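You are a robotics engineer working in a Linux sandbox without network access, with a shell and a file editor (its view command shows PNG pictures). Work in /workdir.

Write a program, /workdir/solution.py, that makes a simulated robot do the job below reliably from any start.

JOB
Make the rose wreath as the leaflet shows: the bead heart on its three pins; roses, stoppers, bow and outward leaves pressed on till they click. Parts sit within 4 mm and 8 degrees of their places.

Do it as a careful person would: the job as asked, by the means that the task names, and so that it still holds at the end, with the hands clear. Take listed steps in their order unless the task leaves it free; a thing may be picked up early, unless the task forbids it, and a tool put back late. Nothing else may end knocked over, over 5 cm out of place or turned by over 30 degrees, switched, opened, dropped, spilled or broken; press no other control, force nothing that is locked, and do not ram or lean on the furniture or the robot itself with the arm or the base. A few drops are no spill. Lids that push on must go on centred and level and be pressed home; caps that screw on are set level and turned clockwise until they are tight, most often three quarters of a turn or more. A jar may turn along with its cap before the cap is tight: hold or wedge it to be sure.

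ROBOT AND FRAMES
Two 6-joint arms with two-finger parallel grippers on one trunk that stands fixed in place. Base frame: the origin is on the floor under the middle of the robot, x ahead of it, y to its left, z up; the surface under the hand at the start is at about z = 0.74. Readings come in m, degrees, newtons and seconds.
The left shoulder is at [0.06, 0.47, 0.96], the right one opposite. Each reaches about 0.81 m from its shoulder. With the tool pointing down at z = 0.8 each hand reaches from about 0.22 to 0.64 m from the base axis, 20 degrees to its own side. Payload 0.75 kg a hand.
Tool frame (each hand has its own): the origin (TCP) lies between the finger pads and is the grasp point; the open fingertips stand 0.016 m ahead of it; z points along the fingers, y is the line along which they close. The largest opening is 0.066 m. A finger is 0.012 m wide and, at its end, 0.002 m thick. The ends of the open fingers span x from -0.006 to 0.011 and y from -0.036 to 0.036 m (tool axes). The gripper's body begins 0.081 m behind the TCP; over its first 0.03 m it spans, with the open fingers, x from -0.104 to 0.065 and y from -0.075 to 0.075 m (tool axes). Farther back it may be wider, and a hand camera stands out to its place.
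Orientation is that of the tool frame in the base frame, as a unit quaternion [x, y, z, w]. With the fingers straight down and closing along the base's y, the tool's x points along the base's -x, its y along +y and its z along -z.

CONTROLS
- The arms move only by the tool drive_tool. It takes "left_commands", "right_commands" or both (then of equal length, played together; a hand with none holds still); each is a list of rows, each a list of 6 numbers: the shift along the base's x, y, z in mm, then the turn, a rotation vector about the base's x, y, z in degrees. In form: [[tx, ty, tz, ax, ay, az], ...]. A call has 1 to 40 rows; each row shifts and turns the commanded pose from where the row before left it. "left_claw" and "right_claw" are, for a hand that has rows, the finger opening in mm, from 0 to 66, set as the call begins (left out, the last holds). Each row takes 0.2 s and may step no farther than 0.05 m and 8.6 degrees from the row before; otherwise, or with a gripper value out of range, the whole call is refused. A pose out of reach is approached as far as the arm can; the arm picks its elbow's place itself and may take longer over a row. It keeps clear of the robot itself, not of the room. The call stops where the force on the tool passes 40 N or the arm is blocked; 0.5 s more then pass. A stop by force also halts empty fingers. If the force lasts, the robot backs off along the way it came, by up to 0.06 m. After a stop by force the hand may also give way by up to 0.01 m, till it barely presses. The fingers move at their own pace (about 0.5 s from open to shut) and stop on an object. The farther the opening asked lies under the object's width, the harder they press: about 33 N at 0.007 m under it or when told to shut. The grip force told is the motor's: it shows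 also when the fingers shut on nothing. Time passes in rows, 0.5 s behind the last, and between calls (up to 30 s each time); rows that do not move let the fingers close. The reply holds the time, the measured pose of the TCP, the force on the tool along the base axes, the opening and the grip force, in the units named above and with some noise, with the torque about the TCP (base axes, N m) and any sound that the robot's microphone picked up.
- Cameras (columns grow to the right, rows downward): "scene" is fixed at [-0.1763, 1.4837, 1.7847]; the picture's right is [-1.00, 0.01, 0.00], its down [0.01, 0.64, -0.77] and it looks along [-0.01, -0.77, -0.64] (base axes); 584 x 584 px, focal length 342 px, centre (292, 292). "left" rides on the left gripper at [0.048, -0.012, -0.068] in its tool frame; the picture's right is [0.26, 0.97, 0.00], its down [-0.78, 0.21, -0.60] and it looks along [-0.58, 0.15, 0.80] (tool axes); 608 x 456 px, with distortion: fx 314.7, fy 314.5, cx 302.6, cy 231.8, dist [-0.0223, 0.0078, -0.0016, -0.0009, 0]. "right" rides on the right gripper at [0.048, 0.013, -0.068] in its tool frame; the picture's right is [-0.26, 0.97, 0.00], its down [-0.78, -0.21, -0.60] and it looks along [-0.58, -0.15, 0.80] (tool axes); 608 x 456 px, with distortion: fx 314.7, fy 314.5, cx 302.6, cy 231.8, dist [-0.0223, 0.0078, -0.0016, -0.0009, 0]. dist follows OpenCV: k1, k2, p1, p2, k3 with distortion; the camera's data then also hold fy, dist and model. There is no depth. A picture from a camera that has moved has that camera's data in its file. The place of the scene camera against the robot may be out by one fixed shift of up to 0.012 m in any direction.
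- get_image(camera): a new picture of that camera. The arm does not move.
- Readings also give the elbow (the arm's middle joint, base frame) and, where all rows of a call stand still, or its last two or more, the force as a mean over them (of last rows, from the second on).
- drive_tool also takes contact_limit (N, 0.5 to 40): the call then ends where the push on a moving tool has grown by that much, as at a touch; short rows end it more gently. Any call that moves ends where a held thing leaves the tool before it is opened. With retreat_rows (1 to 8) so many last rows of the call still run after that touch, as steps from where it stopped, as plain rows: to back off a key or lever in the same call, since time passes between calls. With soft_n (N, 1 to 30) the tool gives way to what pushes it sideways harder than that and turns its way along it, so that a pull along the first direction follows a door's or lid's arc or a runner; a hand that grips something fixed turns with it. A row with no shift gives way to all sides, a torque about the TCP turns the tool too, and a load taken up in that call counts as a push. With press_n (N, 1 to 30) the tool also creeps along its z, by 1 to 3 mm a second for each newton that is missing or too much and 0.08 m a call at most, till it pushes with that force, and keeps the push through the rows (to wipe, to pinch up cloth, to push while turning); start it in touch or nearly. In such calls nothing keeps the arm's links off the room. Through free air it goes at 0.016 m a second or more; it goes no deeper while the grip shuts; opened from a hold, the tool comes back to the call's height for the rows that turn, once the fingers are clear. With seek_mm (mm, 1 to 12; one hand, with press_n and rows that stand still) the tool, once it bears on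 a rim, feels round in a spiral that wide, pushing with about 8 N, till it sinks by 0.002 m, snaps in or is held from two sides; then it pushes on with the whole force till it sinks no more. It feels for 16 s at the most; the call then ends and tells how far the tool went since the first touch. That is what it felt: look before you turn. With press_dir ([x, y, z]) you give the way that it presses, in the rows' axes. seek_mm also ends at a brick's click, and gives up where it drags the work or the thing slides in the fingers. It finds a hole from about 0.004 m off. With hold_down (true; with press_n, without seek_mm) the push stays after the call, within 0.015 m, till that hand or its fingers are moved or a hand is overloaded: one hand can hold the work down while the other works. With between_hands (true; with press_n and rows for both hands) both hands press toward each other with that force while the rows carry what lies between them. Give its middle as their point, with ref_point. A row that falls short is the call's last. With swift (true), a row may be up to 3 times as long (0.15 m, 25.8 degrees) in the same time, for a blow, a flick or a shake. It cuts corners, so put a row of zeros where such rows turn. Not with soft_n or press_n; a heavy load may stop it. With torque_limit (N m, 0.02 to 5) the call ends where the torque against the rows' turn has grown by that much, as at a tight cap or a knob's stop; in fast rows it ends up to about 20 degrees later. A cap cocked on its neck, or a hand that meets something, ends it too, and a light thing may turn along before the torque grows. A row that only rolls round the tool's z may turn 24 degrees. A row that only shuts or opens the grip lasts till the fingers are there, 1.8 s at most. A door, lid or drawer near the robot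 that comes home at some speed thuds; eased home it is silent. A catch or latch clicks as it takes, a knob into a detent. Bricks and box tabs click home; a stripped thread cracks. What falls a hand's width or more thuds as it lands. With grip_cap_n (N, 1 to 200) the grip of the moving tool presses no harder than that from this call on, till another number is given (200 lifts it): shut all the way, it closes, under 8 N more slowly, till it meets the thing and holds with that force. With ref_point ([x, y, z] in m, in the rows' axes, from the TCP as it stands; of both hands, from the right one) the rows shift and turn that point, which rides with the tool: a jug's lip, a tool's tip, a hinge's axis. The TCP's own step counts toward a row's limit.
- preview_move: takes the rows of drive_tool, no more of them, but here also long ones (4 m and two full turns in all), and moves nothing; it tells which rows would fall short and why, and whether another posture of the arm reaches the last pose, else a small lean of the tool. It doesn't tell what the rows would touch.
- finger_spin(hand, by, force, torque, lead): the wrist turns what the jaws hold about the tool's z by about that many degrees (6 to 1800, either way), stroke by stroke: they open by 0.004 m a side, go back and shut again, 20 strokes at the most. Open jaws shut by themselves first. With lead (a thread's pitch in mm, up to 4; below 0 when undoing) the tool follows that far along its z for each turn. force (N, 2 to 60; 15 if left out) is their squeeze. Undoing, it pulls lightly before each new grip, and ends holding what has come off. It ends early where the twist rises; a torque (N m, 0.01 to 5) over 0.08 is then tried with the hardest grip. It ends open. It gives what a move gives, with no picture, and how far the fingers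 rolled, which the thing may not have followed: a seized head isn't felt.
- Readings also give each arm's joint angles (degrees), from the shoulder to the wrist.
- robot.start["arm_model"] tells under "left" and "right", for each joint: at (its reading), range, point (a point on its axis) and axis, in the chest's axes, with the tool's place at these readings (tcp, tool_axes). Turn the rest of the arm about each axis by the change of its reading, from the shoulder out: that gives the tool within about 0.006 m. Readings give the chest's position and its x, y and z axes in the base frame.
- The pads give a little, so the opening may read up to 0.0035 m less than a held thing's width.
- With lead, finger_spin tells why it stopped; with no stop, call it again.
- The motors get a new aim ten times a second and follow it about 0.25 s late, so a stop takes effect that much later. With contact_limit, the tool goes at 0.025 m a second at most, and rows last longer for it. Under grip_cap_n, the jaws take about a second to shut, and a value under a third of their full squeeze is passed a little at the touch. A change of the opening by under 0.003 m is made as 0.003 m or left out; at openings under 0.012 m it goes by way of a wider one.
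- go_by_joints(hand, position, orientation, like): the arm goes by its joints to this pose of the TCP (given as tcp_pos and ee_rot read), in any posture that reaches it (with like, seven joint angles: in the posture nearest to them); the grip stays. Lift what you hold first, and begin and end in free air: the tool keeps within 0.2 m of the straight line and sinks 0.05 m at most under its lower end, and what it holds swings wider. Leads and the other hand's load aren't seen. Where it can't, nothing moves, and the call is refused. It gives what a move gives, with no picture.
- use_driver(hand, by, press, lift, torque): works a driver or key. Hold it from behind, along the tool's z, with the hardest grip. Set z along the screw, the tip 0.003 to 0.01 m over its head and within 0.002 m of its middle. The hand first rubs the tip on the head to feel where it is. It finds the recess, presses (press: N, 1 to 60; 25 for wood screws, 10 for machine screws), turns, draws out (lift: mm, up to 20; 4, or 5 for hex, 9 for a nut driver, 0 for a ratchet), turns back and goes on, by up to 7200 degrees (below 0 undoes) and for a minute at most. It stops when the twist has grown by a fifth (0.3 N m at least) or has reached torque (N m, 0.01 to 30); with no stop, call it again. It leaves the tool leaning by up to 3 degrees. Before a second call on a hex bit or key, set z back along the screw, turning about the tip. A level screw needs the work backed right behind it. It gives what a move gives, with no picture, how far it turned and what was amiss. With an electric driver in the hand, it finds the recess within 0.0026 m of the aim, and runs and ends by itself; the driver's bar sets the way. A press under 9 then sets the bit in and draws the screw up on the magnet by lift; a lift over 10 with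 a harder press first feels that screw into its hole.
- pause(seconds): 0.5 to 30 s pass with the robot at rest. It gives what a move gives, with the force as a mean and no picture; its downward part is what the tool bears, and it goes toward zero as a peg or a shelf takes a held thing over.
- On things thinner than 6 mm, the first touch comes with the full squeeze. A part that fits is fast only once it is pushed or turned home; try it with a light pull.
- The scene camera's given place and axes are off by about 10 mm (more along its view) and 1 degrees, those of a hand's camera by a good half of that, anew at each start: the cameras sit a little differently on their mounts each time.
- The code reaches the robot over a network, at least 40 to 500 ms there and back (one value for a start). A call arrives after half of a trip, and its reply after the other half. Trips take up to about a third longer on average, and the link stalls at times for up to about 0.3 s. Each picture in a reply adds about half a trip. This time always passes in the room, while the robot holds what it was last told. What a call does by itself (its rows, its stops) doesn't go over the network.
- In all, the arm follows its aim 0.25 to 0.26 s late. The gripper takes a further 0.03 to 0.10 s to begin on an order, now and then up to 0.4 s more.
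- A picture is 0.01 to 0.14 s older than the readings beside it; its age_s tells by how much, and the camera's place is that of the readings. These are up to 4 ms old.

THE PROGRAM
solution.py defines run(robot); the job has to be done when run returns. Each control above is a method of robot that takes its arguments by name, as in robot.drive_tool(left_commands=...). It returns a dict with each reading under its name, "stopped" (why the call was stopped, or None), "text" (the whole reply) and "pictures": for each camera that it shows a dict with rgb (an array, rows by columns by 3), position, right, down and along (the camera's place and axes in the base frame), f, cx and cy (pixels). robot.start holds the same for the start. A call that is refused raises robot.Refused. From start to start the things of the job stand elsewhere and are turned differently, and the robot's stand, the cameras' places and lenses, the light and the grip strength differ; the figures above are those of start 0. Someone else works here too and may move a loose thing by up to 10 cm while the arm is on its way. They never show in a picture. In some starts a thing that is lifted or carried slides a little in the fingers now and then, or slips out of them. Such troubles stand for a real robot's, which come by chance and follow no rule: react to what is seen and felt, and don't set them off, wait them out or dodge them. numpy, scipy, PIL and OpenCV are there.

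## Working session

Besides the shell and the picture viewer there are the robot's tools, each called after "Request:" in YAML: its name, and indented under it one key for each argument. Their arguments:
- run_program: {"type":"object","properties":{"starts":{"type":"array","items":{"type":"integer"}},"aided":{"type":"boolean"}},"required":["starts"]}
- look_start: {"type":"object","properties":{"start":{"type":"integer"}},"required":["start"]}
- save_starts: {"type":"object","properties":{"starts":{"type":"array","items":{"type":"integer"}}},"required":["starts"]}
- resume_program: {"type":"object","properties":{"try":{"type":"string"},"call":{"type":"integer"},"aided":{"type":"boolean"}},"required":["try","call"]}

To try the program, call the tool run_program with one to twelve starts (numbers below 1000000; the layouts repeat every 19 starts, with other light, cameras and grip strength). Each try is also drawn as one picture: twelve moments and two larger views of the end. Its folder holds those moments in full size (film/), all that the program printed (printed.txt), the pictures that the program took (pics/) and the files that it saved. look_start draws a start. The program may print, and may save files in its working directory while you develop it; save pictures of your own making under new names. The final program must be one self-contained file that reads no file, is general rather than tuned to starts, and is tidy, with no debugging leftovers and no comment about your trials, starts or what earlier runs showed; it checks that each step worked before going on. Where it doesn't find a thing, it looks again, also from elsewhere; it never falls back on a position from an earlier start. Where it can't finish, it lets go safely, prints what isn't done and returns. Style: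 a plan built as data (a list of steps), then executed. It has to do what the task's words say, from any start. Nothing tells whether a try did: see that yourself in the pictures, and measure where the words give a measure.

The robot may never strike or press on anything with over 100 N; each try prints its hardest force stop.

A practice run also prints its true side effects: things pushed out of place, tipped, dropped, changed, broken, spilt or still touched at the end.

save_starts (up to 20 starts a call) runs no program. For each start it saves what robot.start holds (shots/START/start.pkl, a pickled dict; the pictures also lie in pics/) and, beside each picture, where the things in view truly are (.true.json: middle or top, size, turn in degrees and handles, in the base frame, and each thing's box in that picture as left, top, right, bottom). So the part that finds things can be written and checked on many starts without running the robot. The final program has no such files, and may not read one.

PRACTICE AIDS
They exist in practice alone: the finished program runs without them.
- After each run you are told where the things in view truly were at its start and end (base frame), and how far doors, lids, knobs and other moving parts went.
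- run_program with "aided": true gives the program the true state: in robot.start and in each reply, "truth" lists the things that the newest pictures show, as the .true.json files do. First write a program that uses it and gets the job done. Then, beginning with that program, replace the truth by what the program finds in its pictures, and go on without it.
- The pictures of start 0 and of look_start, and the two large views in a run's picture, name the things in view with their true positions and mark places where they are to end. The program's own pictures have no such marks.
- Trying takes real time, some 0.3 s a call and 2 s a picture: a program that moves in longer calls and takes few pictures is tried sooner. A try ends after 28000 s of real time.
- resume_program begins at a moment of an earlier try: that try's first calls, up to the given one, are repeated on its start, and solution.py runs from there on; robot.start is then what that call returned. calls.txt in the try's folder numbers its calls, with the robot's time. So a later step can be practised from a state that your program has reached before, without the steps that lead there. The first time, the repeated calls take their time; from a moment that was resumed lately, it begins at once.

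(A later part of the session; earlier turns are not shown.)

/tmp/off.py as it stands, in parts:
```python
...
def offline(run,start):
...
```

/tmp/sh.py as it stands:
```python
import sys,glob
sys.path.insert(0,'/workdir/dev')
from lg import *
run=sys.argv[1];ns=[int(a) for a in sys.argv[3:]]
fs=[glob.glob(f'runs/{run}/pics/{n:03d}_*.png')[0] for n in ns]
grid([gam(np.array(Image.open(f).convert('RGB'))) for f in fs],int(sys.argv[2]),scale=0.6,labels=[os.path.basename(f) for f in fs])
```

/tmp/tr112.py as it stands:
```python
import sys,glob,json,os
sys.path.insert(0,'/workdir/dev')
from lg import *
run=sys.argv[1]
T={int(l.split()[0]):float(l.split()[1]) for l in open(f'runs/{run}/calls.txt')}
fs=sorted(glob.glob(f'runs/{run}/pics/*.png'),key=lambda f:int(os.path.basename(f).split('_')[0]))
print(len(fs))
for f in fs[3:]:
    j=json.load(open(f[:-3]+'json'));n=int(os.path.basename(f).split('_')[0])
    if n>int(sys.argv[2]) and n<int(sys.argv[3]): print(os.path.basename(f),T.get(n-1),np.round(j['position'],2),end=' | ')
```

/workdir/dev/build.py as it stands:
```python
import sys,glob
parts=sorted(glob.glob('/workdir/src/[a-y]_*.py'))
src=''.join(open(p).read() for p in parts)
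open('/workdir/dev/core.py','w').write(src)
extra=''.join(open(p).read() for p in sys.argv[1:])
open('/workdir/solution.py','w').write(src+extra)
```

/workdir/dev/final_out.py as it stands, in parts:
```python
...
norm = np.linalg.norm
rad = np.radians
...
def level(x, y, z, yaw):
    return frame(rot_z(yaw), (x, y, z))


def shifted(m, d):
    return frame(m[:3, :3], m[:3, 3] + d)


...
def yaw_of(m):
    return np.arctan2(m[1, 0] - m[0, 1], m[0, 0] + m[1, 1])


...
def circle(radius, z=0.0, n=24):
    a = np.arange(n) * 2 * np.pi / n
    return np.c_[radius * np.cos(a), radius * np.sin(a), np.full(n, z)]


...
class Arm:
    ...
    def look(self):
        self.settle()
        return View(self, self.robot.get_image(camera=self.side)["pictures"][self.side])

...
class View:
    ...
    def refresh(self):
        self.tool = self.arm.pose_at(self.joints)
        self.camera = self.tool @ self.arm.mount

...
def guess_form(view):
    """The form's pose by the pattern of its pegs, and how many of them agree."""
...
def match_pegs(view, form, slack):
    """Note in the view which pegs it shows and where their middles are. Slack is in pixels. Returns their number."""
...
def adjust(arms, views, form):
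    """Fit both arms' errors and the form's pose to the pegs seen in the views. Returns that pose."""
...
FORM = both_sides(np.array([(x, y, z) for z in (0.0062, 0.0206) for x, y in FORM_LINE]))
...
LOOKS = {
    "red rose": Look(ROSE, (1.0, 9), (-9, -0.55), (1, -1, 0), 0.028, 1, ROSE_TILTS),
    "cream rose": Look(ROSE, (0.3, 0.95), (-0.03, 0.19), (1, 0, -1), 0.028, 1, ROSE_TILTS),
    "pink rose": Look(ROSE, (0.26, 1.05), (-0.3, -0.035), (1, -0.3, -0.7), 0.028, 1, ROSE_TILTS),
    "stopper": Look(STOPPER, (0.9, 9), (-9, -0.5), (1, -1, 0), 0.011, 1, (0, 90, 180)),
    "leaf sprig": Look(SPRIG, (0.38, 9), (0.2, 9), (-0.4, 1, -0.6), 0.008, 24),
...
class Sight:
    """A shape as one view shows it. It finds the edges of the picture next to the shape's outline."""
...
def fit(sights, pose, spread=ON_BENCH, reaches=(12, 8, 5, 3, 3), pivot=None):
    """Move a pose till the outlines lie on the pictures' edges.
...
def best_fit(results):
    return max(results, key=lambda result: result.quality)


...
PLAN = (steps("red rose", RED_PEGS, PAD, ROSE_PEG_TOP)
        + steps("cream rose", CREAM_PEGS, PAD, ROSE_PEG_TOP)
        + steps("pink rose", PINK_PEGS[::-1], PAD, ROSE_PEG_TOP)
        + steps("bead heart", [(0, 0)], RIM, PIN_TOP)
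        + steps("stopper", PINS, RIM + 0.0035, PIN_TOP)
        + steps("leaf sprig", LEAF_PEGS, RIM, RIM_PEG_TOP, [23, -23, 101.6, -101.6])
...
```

```bash
cd /workdir; md5sum solution.py; nproc; python3 dev/build.py >/dev/null; cp dev/final_out.py solution.py; md5sum solution.py; cat > /tmp/ver.py <<'E'
import sys
sys.path.insert(0,'/tmp')
from off import *
from multiprocessing import Pool
def one(run):
    start=int(run.split('start')[1]);st,arms,V=offline(run,start);A=list(arms.values())
    form=max([guess_form(v) for v in V[:3]],key=lambda g:g[1])[0];vs=[]
    for v in V[:20]:
        v.refresh()
        if v.tool[2,3]<1.01 and match_pegs(v,form,70)>=6:
            vs.append(v)
            if len(vs) in(1,3,8,12): form=adjust(A,vs,form)
    form=adjust(A,vs,form)
    for v in V: v.refresh()
    pickle.dump(([a.errors for a in A],form),open(f'/tmp/cal_{run}.pkl','wb'))
    out=[]
    for step in PLAN[15:]:
        seat=form@step.slot;look=LOOKS[step.kind]
        C=[v for v in V if norm((v.tool-seat)[:2,3])<0.075 and 0.815<v.tool[2,3]<0.86 and v.n>V[-1].n*0.6]
        best=None
        for v in C[-3:]:
            f=max((fit([Sight(v,FORM,LOOKS['form'].mix)],shifted(form,s),np.array([.004,.004,1e-5,1e-4,1e-4,.02]),(20,12,8,5,3),form@step.slot) for s in [(0,0,0),*circle(0.008,n=4)]),key=lambda r:r.quality).pose
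            r=best_fit(fit([Sight(v,look.pieces,look.mix)],f@step.slot@level(0,0,0,rad(a)),np.array([.002,.002,.0005,.005,.005,.2])) for a in(-6,0,6))
            if best is None or r.quality>best[0].quality: best=(r,v,f)
        r,v,f=best;out.append((v.n,np.degrees(yaw_of(r.pose)),r.quality))
    return run,out
if __name__=='__main__':
    runs=sorted(os.path.basename(p) for p in glob.glob(f'/workdir/runs/{sys.argv[1]}_*'))
    R=dict(Pool(4).map(one,runs));pickle.dump(R,open(f'/tmp/ver_{sys.argv[1]}.pkl','wb'))
    for run,out in R.items(): print(run,' | '.join('%d: %.1f q%.2f'%(n,y-np.degrees(yaw_of(s.slot)),q) for (n,y,q),s in zip(out,PLAN[15:])))
E
sleep 30; OMP_NUM_THREADS=1 python3 /tmp/ver.py 041
```

```text
6b12fbf3878cb09ec52db25ba61e2e4c  solution.py
2
6b12fbf3878cb09ec52db25ba61e2e4c  solution.py
041_start119 744: -0.4 q0.92 | 784: 0.5 q0.87 | 812: -0.6 q0.94 | 861: 0.3 q0.84 | 895: -0.7 q0.84
041_start120 750: -0.3 q0.95 | 809: 2.7 q0.84 | 837: 0.6 q0.92 | 886: -1.1 q0.87 | 917: -1.1 q0.82
041_start121 715: -0.7 q0.96 | 785: -1.0 q0.89 | 811: 1.7 q0.93 | 862: 0.3 q0.88 | 897: 2.1 q0.87
041_start122 668: 0.3 q0.94 | 707: -0.2 q0.91 | 735: 2.2 q0.95 | 781: 0.3 q0.85 | 819: -0.6 q0.85
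041_start123 720: -2.8 q0.95 | 760: -0.9 q0.88 | 788: -1.6 q0.95 | 841: -1.2 q0.91 | 874: 0.5 q0.83
041_start124 605: -2.5 q0.94 | 645: -1.1 q0.88 | 672: -1.9 q0.92 | 720: 0.6 q0.82 | 756: 1.7 q0.88
041_start125 784: 1.1 q0.94 | 826: -3.8 q0.87 | 854: 1.4 q0.93 | 905: 1.8 q0.90 | 941: 1.8 q0.84
041_start126 625: -0.0 q0.94 | 663: 0.1 q0.85 | 693: 0.1 q0.92 | 743: 0.6 q0.85 | 790: -0.4 q0.57
041_start127 619: -1.7 q0.94 | 672: 0.3 q0.88 | 703: 1.0 q0.94 | 754: -7.7 q0.85 | 793: -8.0 q0.32
041_start128 749: -0.4 q0.93 | 786: 0.1 q0.87 | 816: -0.7 q0.91 | 870: 1.2 q0.89 | 901: -1.1 q0.84
041_start129 645: -1.5 q0.94 | 703: -1.0 q0.86 | 731: -2.0 q0.95 | 778: -2.4 q0.87 | 814: -0.2 q0.85
041_start131 697: 1.5 q0.96 | 753: -0.3 q0.85 | 786: -2.4 q0.96 | 840: -3.4 q0.89 | 875: -2.6 q0.88
```

```bash
cd /workdir; python3 /tmp/tr112.py 041_start127 704 800 | sed 's/\.png//g'; echo; python3 /tmp/sh.py 041_start127 4 $(ls runs/041_start127/pics | grep png | cut -c1-3 | awk '$1>703 && $1<800' | tr '\n' ' ')
```

```text
127
706_left 1110.8 [0.28 0.36 0.88] | 715_left 1121.4 [0.28 0.36 0.83] | 718_left 1124.5 [ 0.23 -0.01  0.84] | 727_right 1139.2 [ 0.3  -0.09  0.87] | 732_right 1146.3 [ 0.3  -0.08  0.83] | 736_right 1157.0 [ 0.44 -0.03  0.97] | 739_right None [ 0.42 -0.04  0.9 ] | 754_right None [ 0.44 -0.03  0.91] | 758_right None [ 0.41 -0.12  0.9 ] | 766_right None [ 0.42 -0.12  0.84] | 772_right None [0.3  0.09 0.96] | 775_right None [0.28 0.08 0.91] | 793_right None [0.29 0.09 0.91] | 
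```

View /workdir/view/a.png

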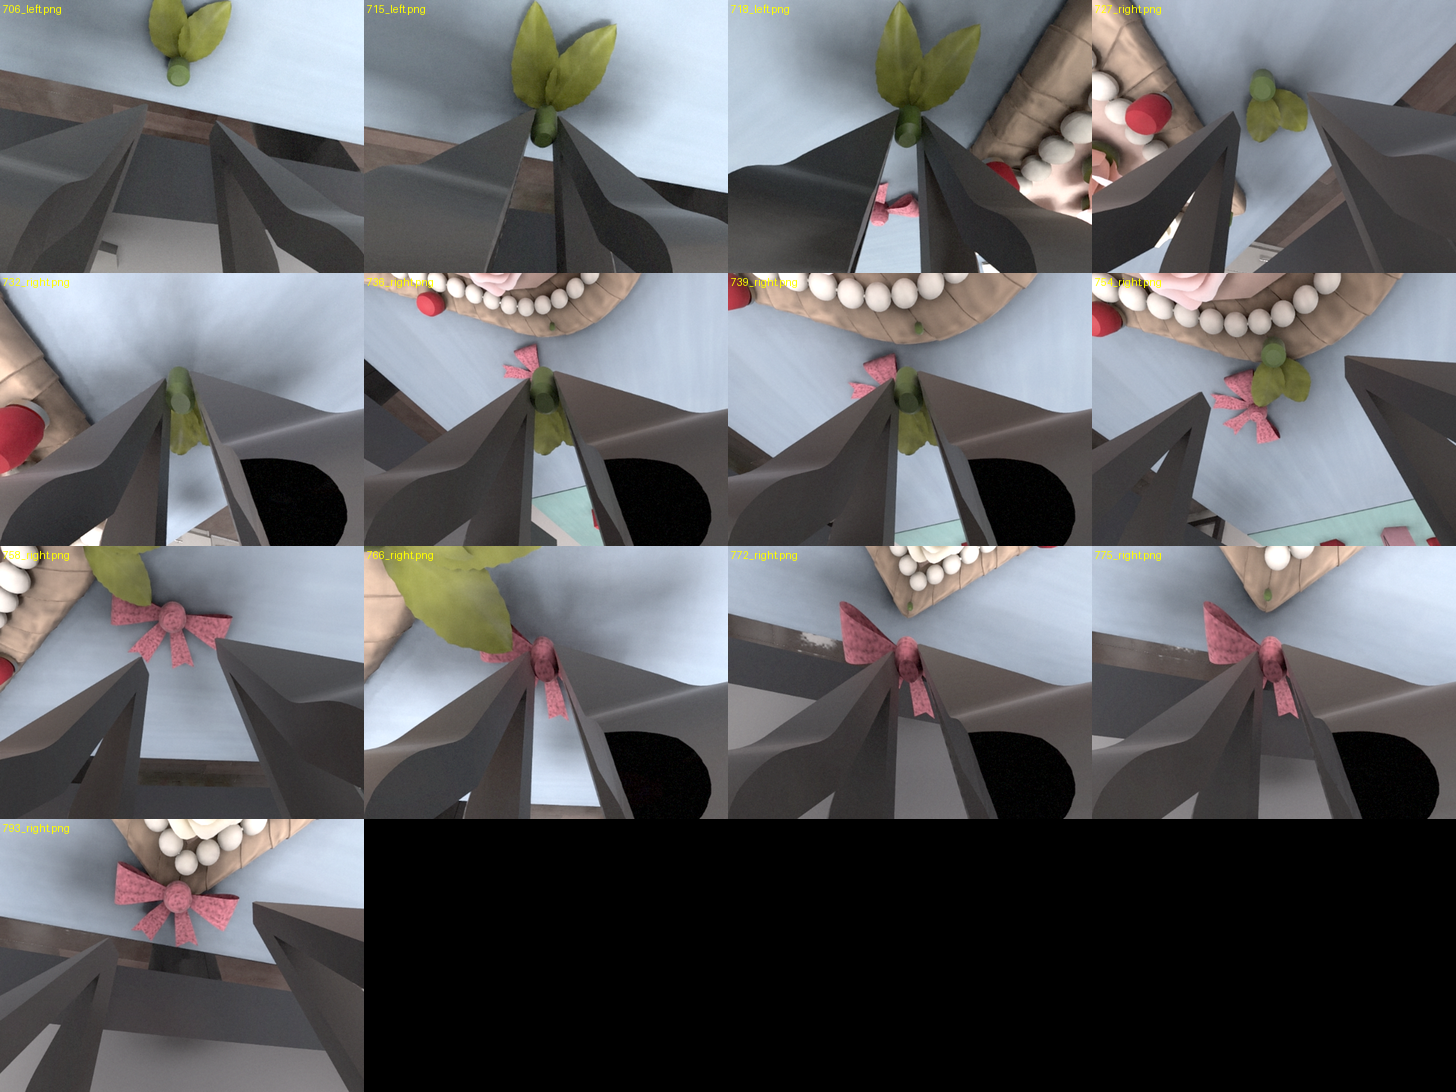

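```bash
cd /workdir; md5sum solution.py dev/final_out.py; ls; ls src; wc -l solution.py; ls -d */ | head -50
```

```text
6b12fbf3878cb09ec52db25ba61e2e4c  solution.py
6b12fbf3878cb09ec52db25ba61e2e4c  dev/final_out.py
dev
pics
runs
shots
solution.py
src
start0
tools
view
a_base.py
b_arm.py
c_view.py
d_calib.py
e_shapes.py
f_find.py
g_room.py
h_bench.py
j_job.py
p_plan.py
1946 solution.py
dev/
pics/
runs/
shots/
src/
start0/
tools/
view/
```

```bash
cd /workdir; cat /tmp/sh.py; cat /tmp/ver.py; cat /tmp/off.py; cat /tmp/tr112.py
```

```text
import sys,glob
sys.path.insert(0,'/workdir/dev')
from lg import *
run=sys.argv[1];ns=[int(a) for a in sys.argv[3:]]
fs=[glob.glob(f'runs/{run}/pics/{n:03d}_*.png')[0] for n in ns]
grid([gam(np.array(Image.open(f).convert('RGB'))) for f in fs],int(sys.argv[2]),scale=0.6,labels=[os.path.basename(f) for f in fs])
import sys
sys.path.insert(0,'/tmp')
from off import *
from multiprocessing import Pool
def one(run):
    start=int(run.split('start')[1]);st,arms,V=offline(run,start);A=list(arms.values())
    form=max([guess_form(v) for v in V[:3]],key=lambda g:g[1])[0];vs=[]
    for v in V[:20]:
        v.refresh()
        if v.tool[2,3]<1.01 and match_pegs(v,form,70)>=6:
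            vs.append(v)
            if len(vs) in(1,3,8,12): form=adjust(A,vs,form)
    form=adjust(A,vs,form)
    for v in V: v.refresh()
    pickle.dump(([a.errors for a in A],form),open(f'/tmp/cal_{run}.pkl','wb'))
    out=[]
    for step in PLAN[15:]:
        seat=form@step.slot;look=LOOKS[step.kind]
        C=[v for v in V if norm((v.tool-seat)[:2,3])<0.075 and 0.815<v.tool[2,3]<0.86 and v.n>V[-1].n*0.6]
        best=None
        for v in C[-3:]:
            f=max((fit([Sight(v,FORM,LOOKS['form'].mix)],shifted(form,s),np.array([.004,.004,1e-5,1e-4,1e-4,.02]),(20,12,8,5,3),form@step.slot) for s in [(0,0,0),*circle(0.008,n=4)]),key=lambda r:r.quality).pose
            r=best_fit(fit([Sight(v,look.pieces,look.mix)],f@step.slot@level(0,0,0,rad(a)),np.array([.002,.002,.0005,.005,.005,.2])) for a in(-6,0,6))
            if best is None or r.quality>best[0].quality: best=(r,v,f)
        r,v,f=best;out.append((v.n,np.degrees(yaw_of(r.pose)),r.quality))
    return run,out
if __name__=='__main__':
    runs=sorted(os.path.basename(p) for p in glob.glob(f'/workdir/runs/{sys.argv[1]}_*'))
    R=dict(Pool(4).map(one,runs));pickle.dump(R,open(f'/tmp/ver_{sys.argv[1]}.pkl','wb'))
    for run,out in R.items(): print(run,' | '.join('%d: %.1f q%.2f'%(n,y-np.degrees(yaw_of(s.slot)),q) for (n,y,q),s in zip(out,PLAN[15:])))
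import sys,glob,json,os
sys.path.insert(0,'/workdir/dev')
from lg import *
def offline(run,start):
    st=pickle.load(open(f'/workdir/shots/{start}/start.pkl','rb'));r=Fake(st);arms={h:Arm(r,h) for h in HANDS}
    fs=sorted(glob.glob(f'/workdir/runs/{run}/pics/*.png'),key=lambda f:int(os.path.basename(f).split('_')[0]))[3:]
    V=[]
    for f in fs:
        n,side=os.path.basename(f)[:-4].split('_');a=arms[side];j=json.load(open(f[:-3]+'json'));j['rgb']=np.array(Image.open(f).convert('RGB'))
        a.reply=dict(a.reply);a.reply[side+'_tcp_pos']=(camera_pose(j)@inv(a.told_mount))[:3,3];a.reply[side+'_grip_width']=0.066
        v=View(a,j);v.n=int(n);V.append(v)
    return st,arms,V
if __name__=='__main__':
    st,arms,V=offline('037_start112',112)
    A=list(arms.values());form=level(0.383,0.07,TABLE,0);form=max([guess_form(v) for v in V[:2]],key=lambda g:g[1])[0];vs=[]
    for v in [v for v in V if v.n<=81]:
        v.refresh()
        if match_pegs(v,form,70)>=6: vs.append(v);form=adjust(A,vs,form)
    print(len(vs),form[:2,3],np.degrees(yaw_of(form)))
    pickle.dump(([a.errors for a in A],form),open('/tmp/c112.pkl','wb'))
    for v in V:
        v.refresh()
        if v.n>81 and norm(v.tool[:2,3]-form[:2,3])<0.2 and v.n<830:
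            best=None
            for s in [(0,0,0),*circle(0.012,n=6),*circle(0.03,n=8)]:
                r=fit([Sight(v,FORM,LOOKS['form'].mix)],shifted(form,s),np.array([.005,.005,1e-5,1e-4,1e-4,.01]),(20,12,8,5,3))
                if best is None or r.quality*min(r.seen,60)>best.quality*min(best.seen,60): best=r
            if best.quality>0.5 and best.seen>40: form=best.pose
            print(v.n,v.arm.side[0],(best.pose[:2,3]*1e3).round(),'%.0f q%.2f n%d'%(np.degrees(yaw_of(best.pose)),best.quality,best.seen),end=' | ')
import sys,glob,json,os
sys.path.insert(0,'/workdir/dev')
from lg import *
run=sys.argv[1]
T={int(l.split()[0]):float(l.split()[1]) for l in open(f'runs/{run}/calls.txt')}
fs=sorted(glob.glob(f'runs/{run}/pics/*.png'),key=lambda f:int(os.path.basename(f).split('_')[0]))
print(len(fs))
for f in fs[3:]:
    j=json.load(open(f[:-3]+'json'));n=int(os.path.basename(f).split('_')[0])
    if n>int(sys.argv[2]) and n<int(sys.argv[3]): print(os.path.basename(f),T.get(n-1),np.round(j['position'],2),end=' | ')
```

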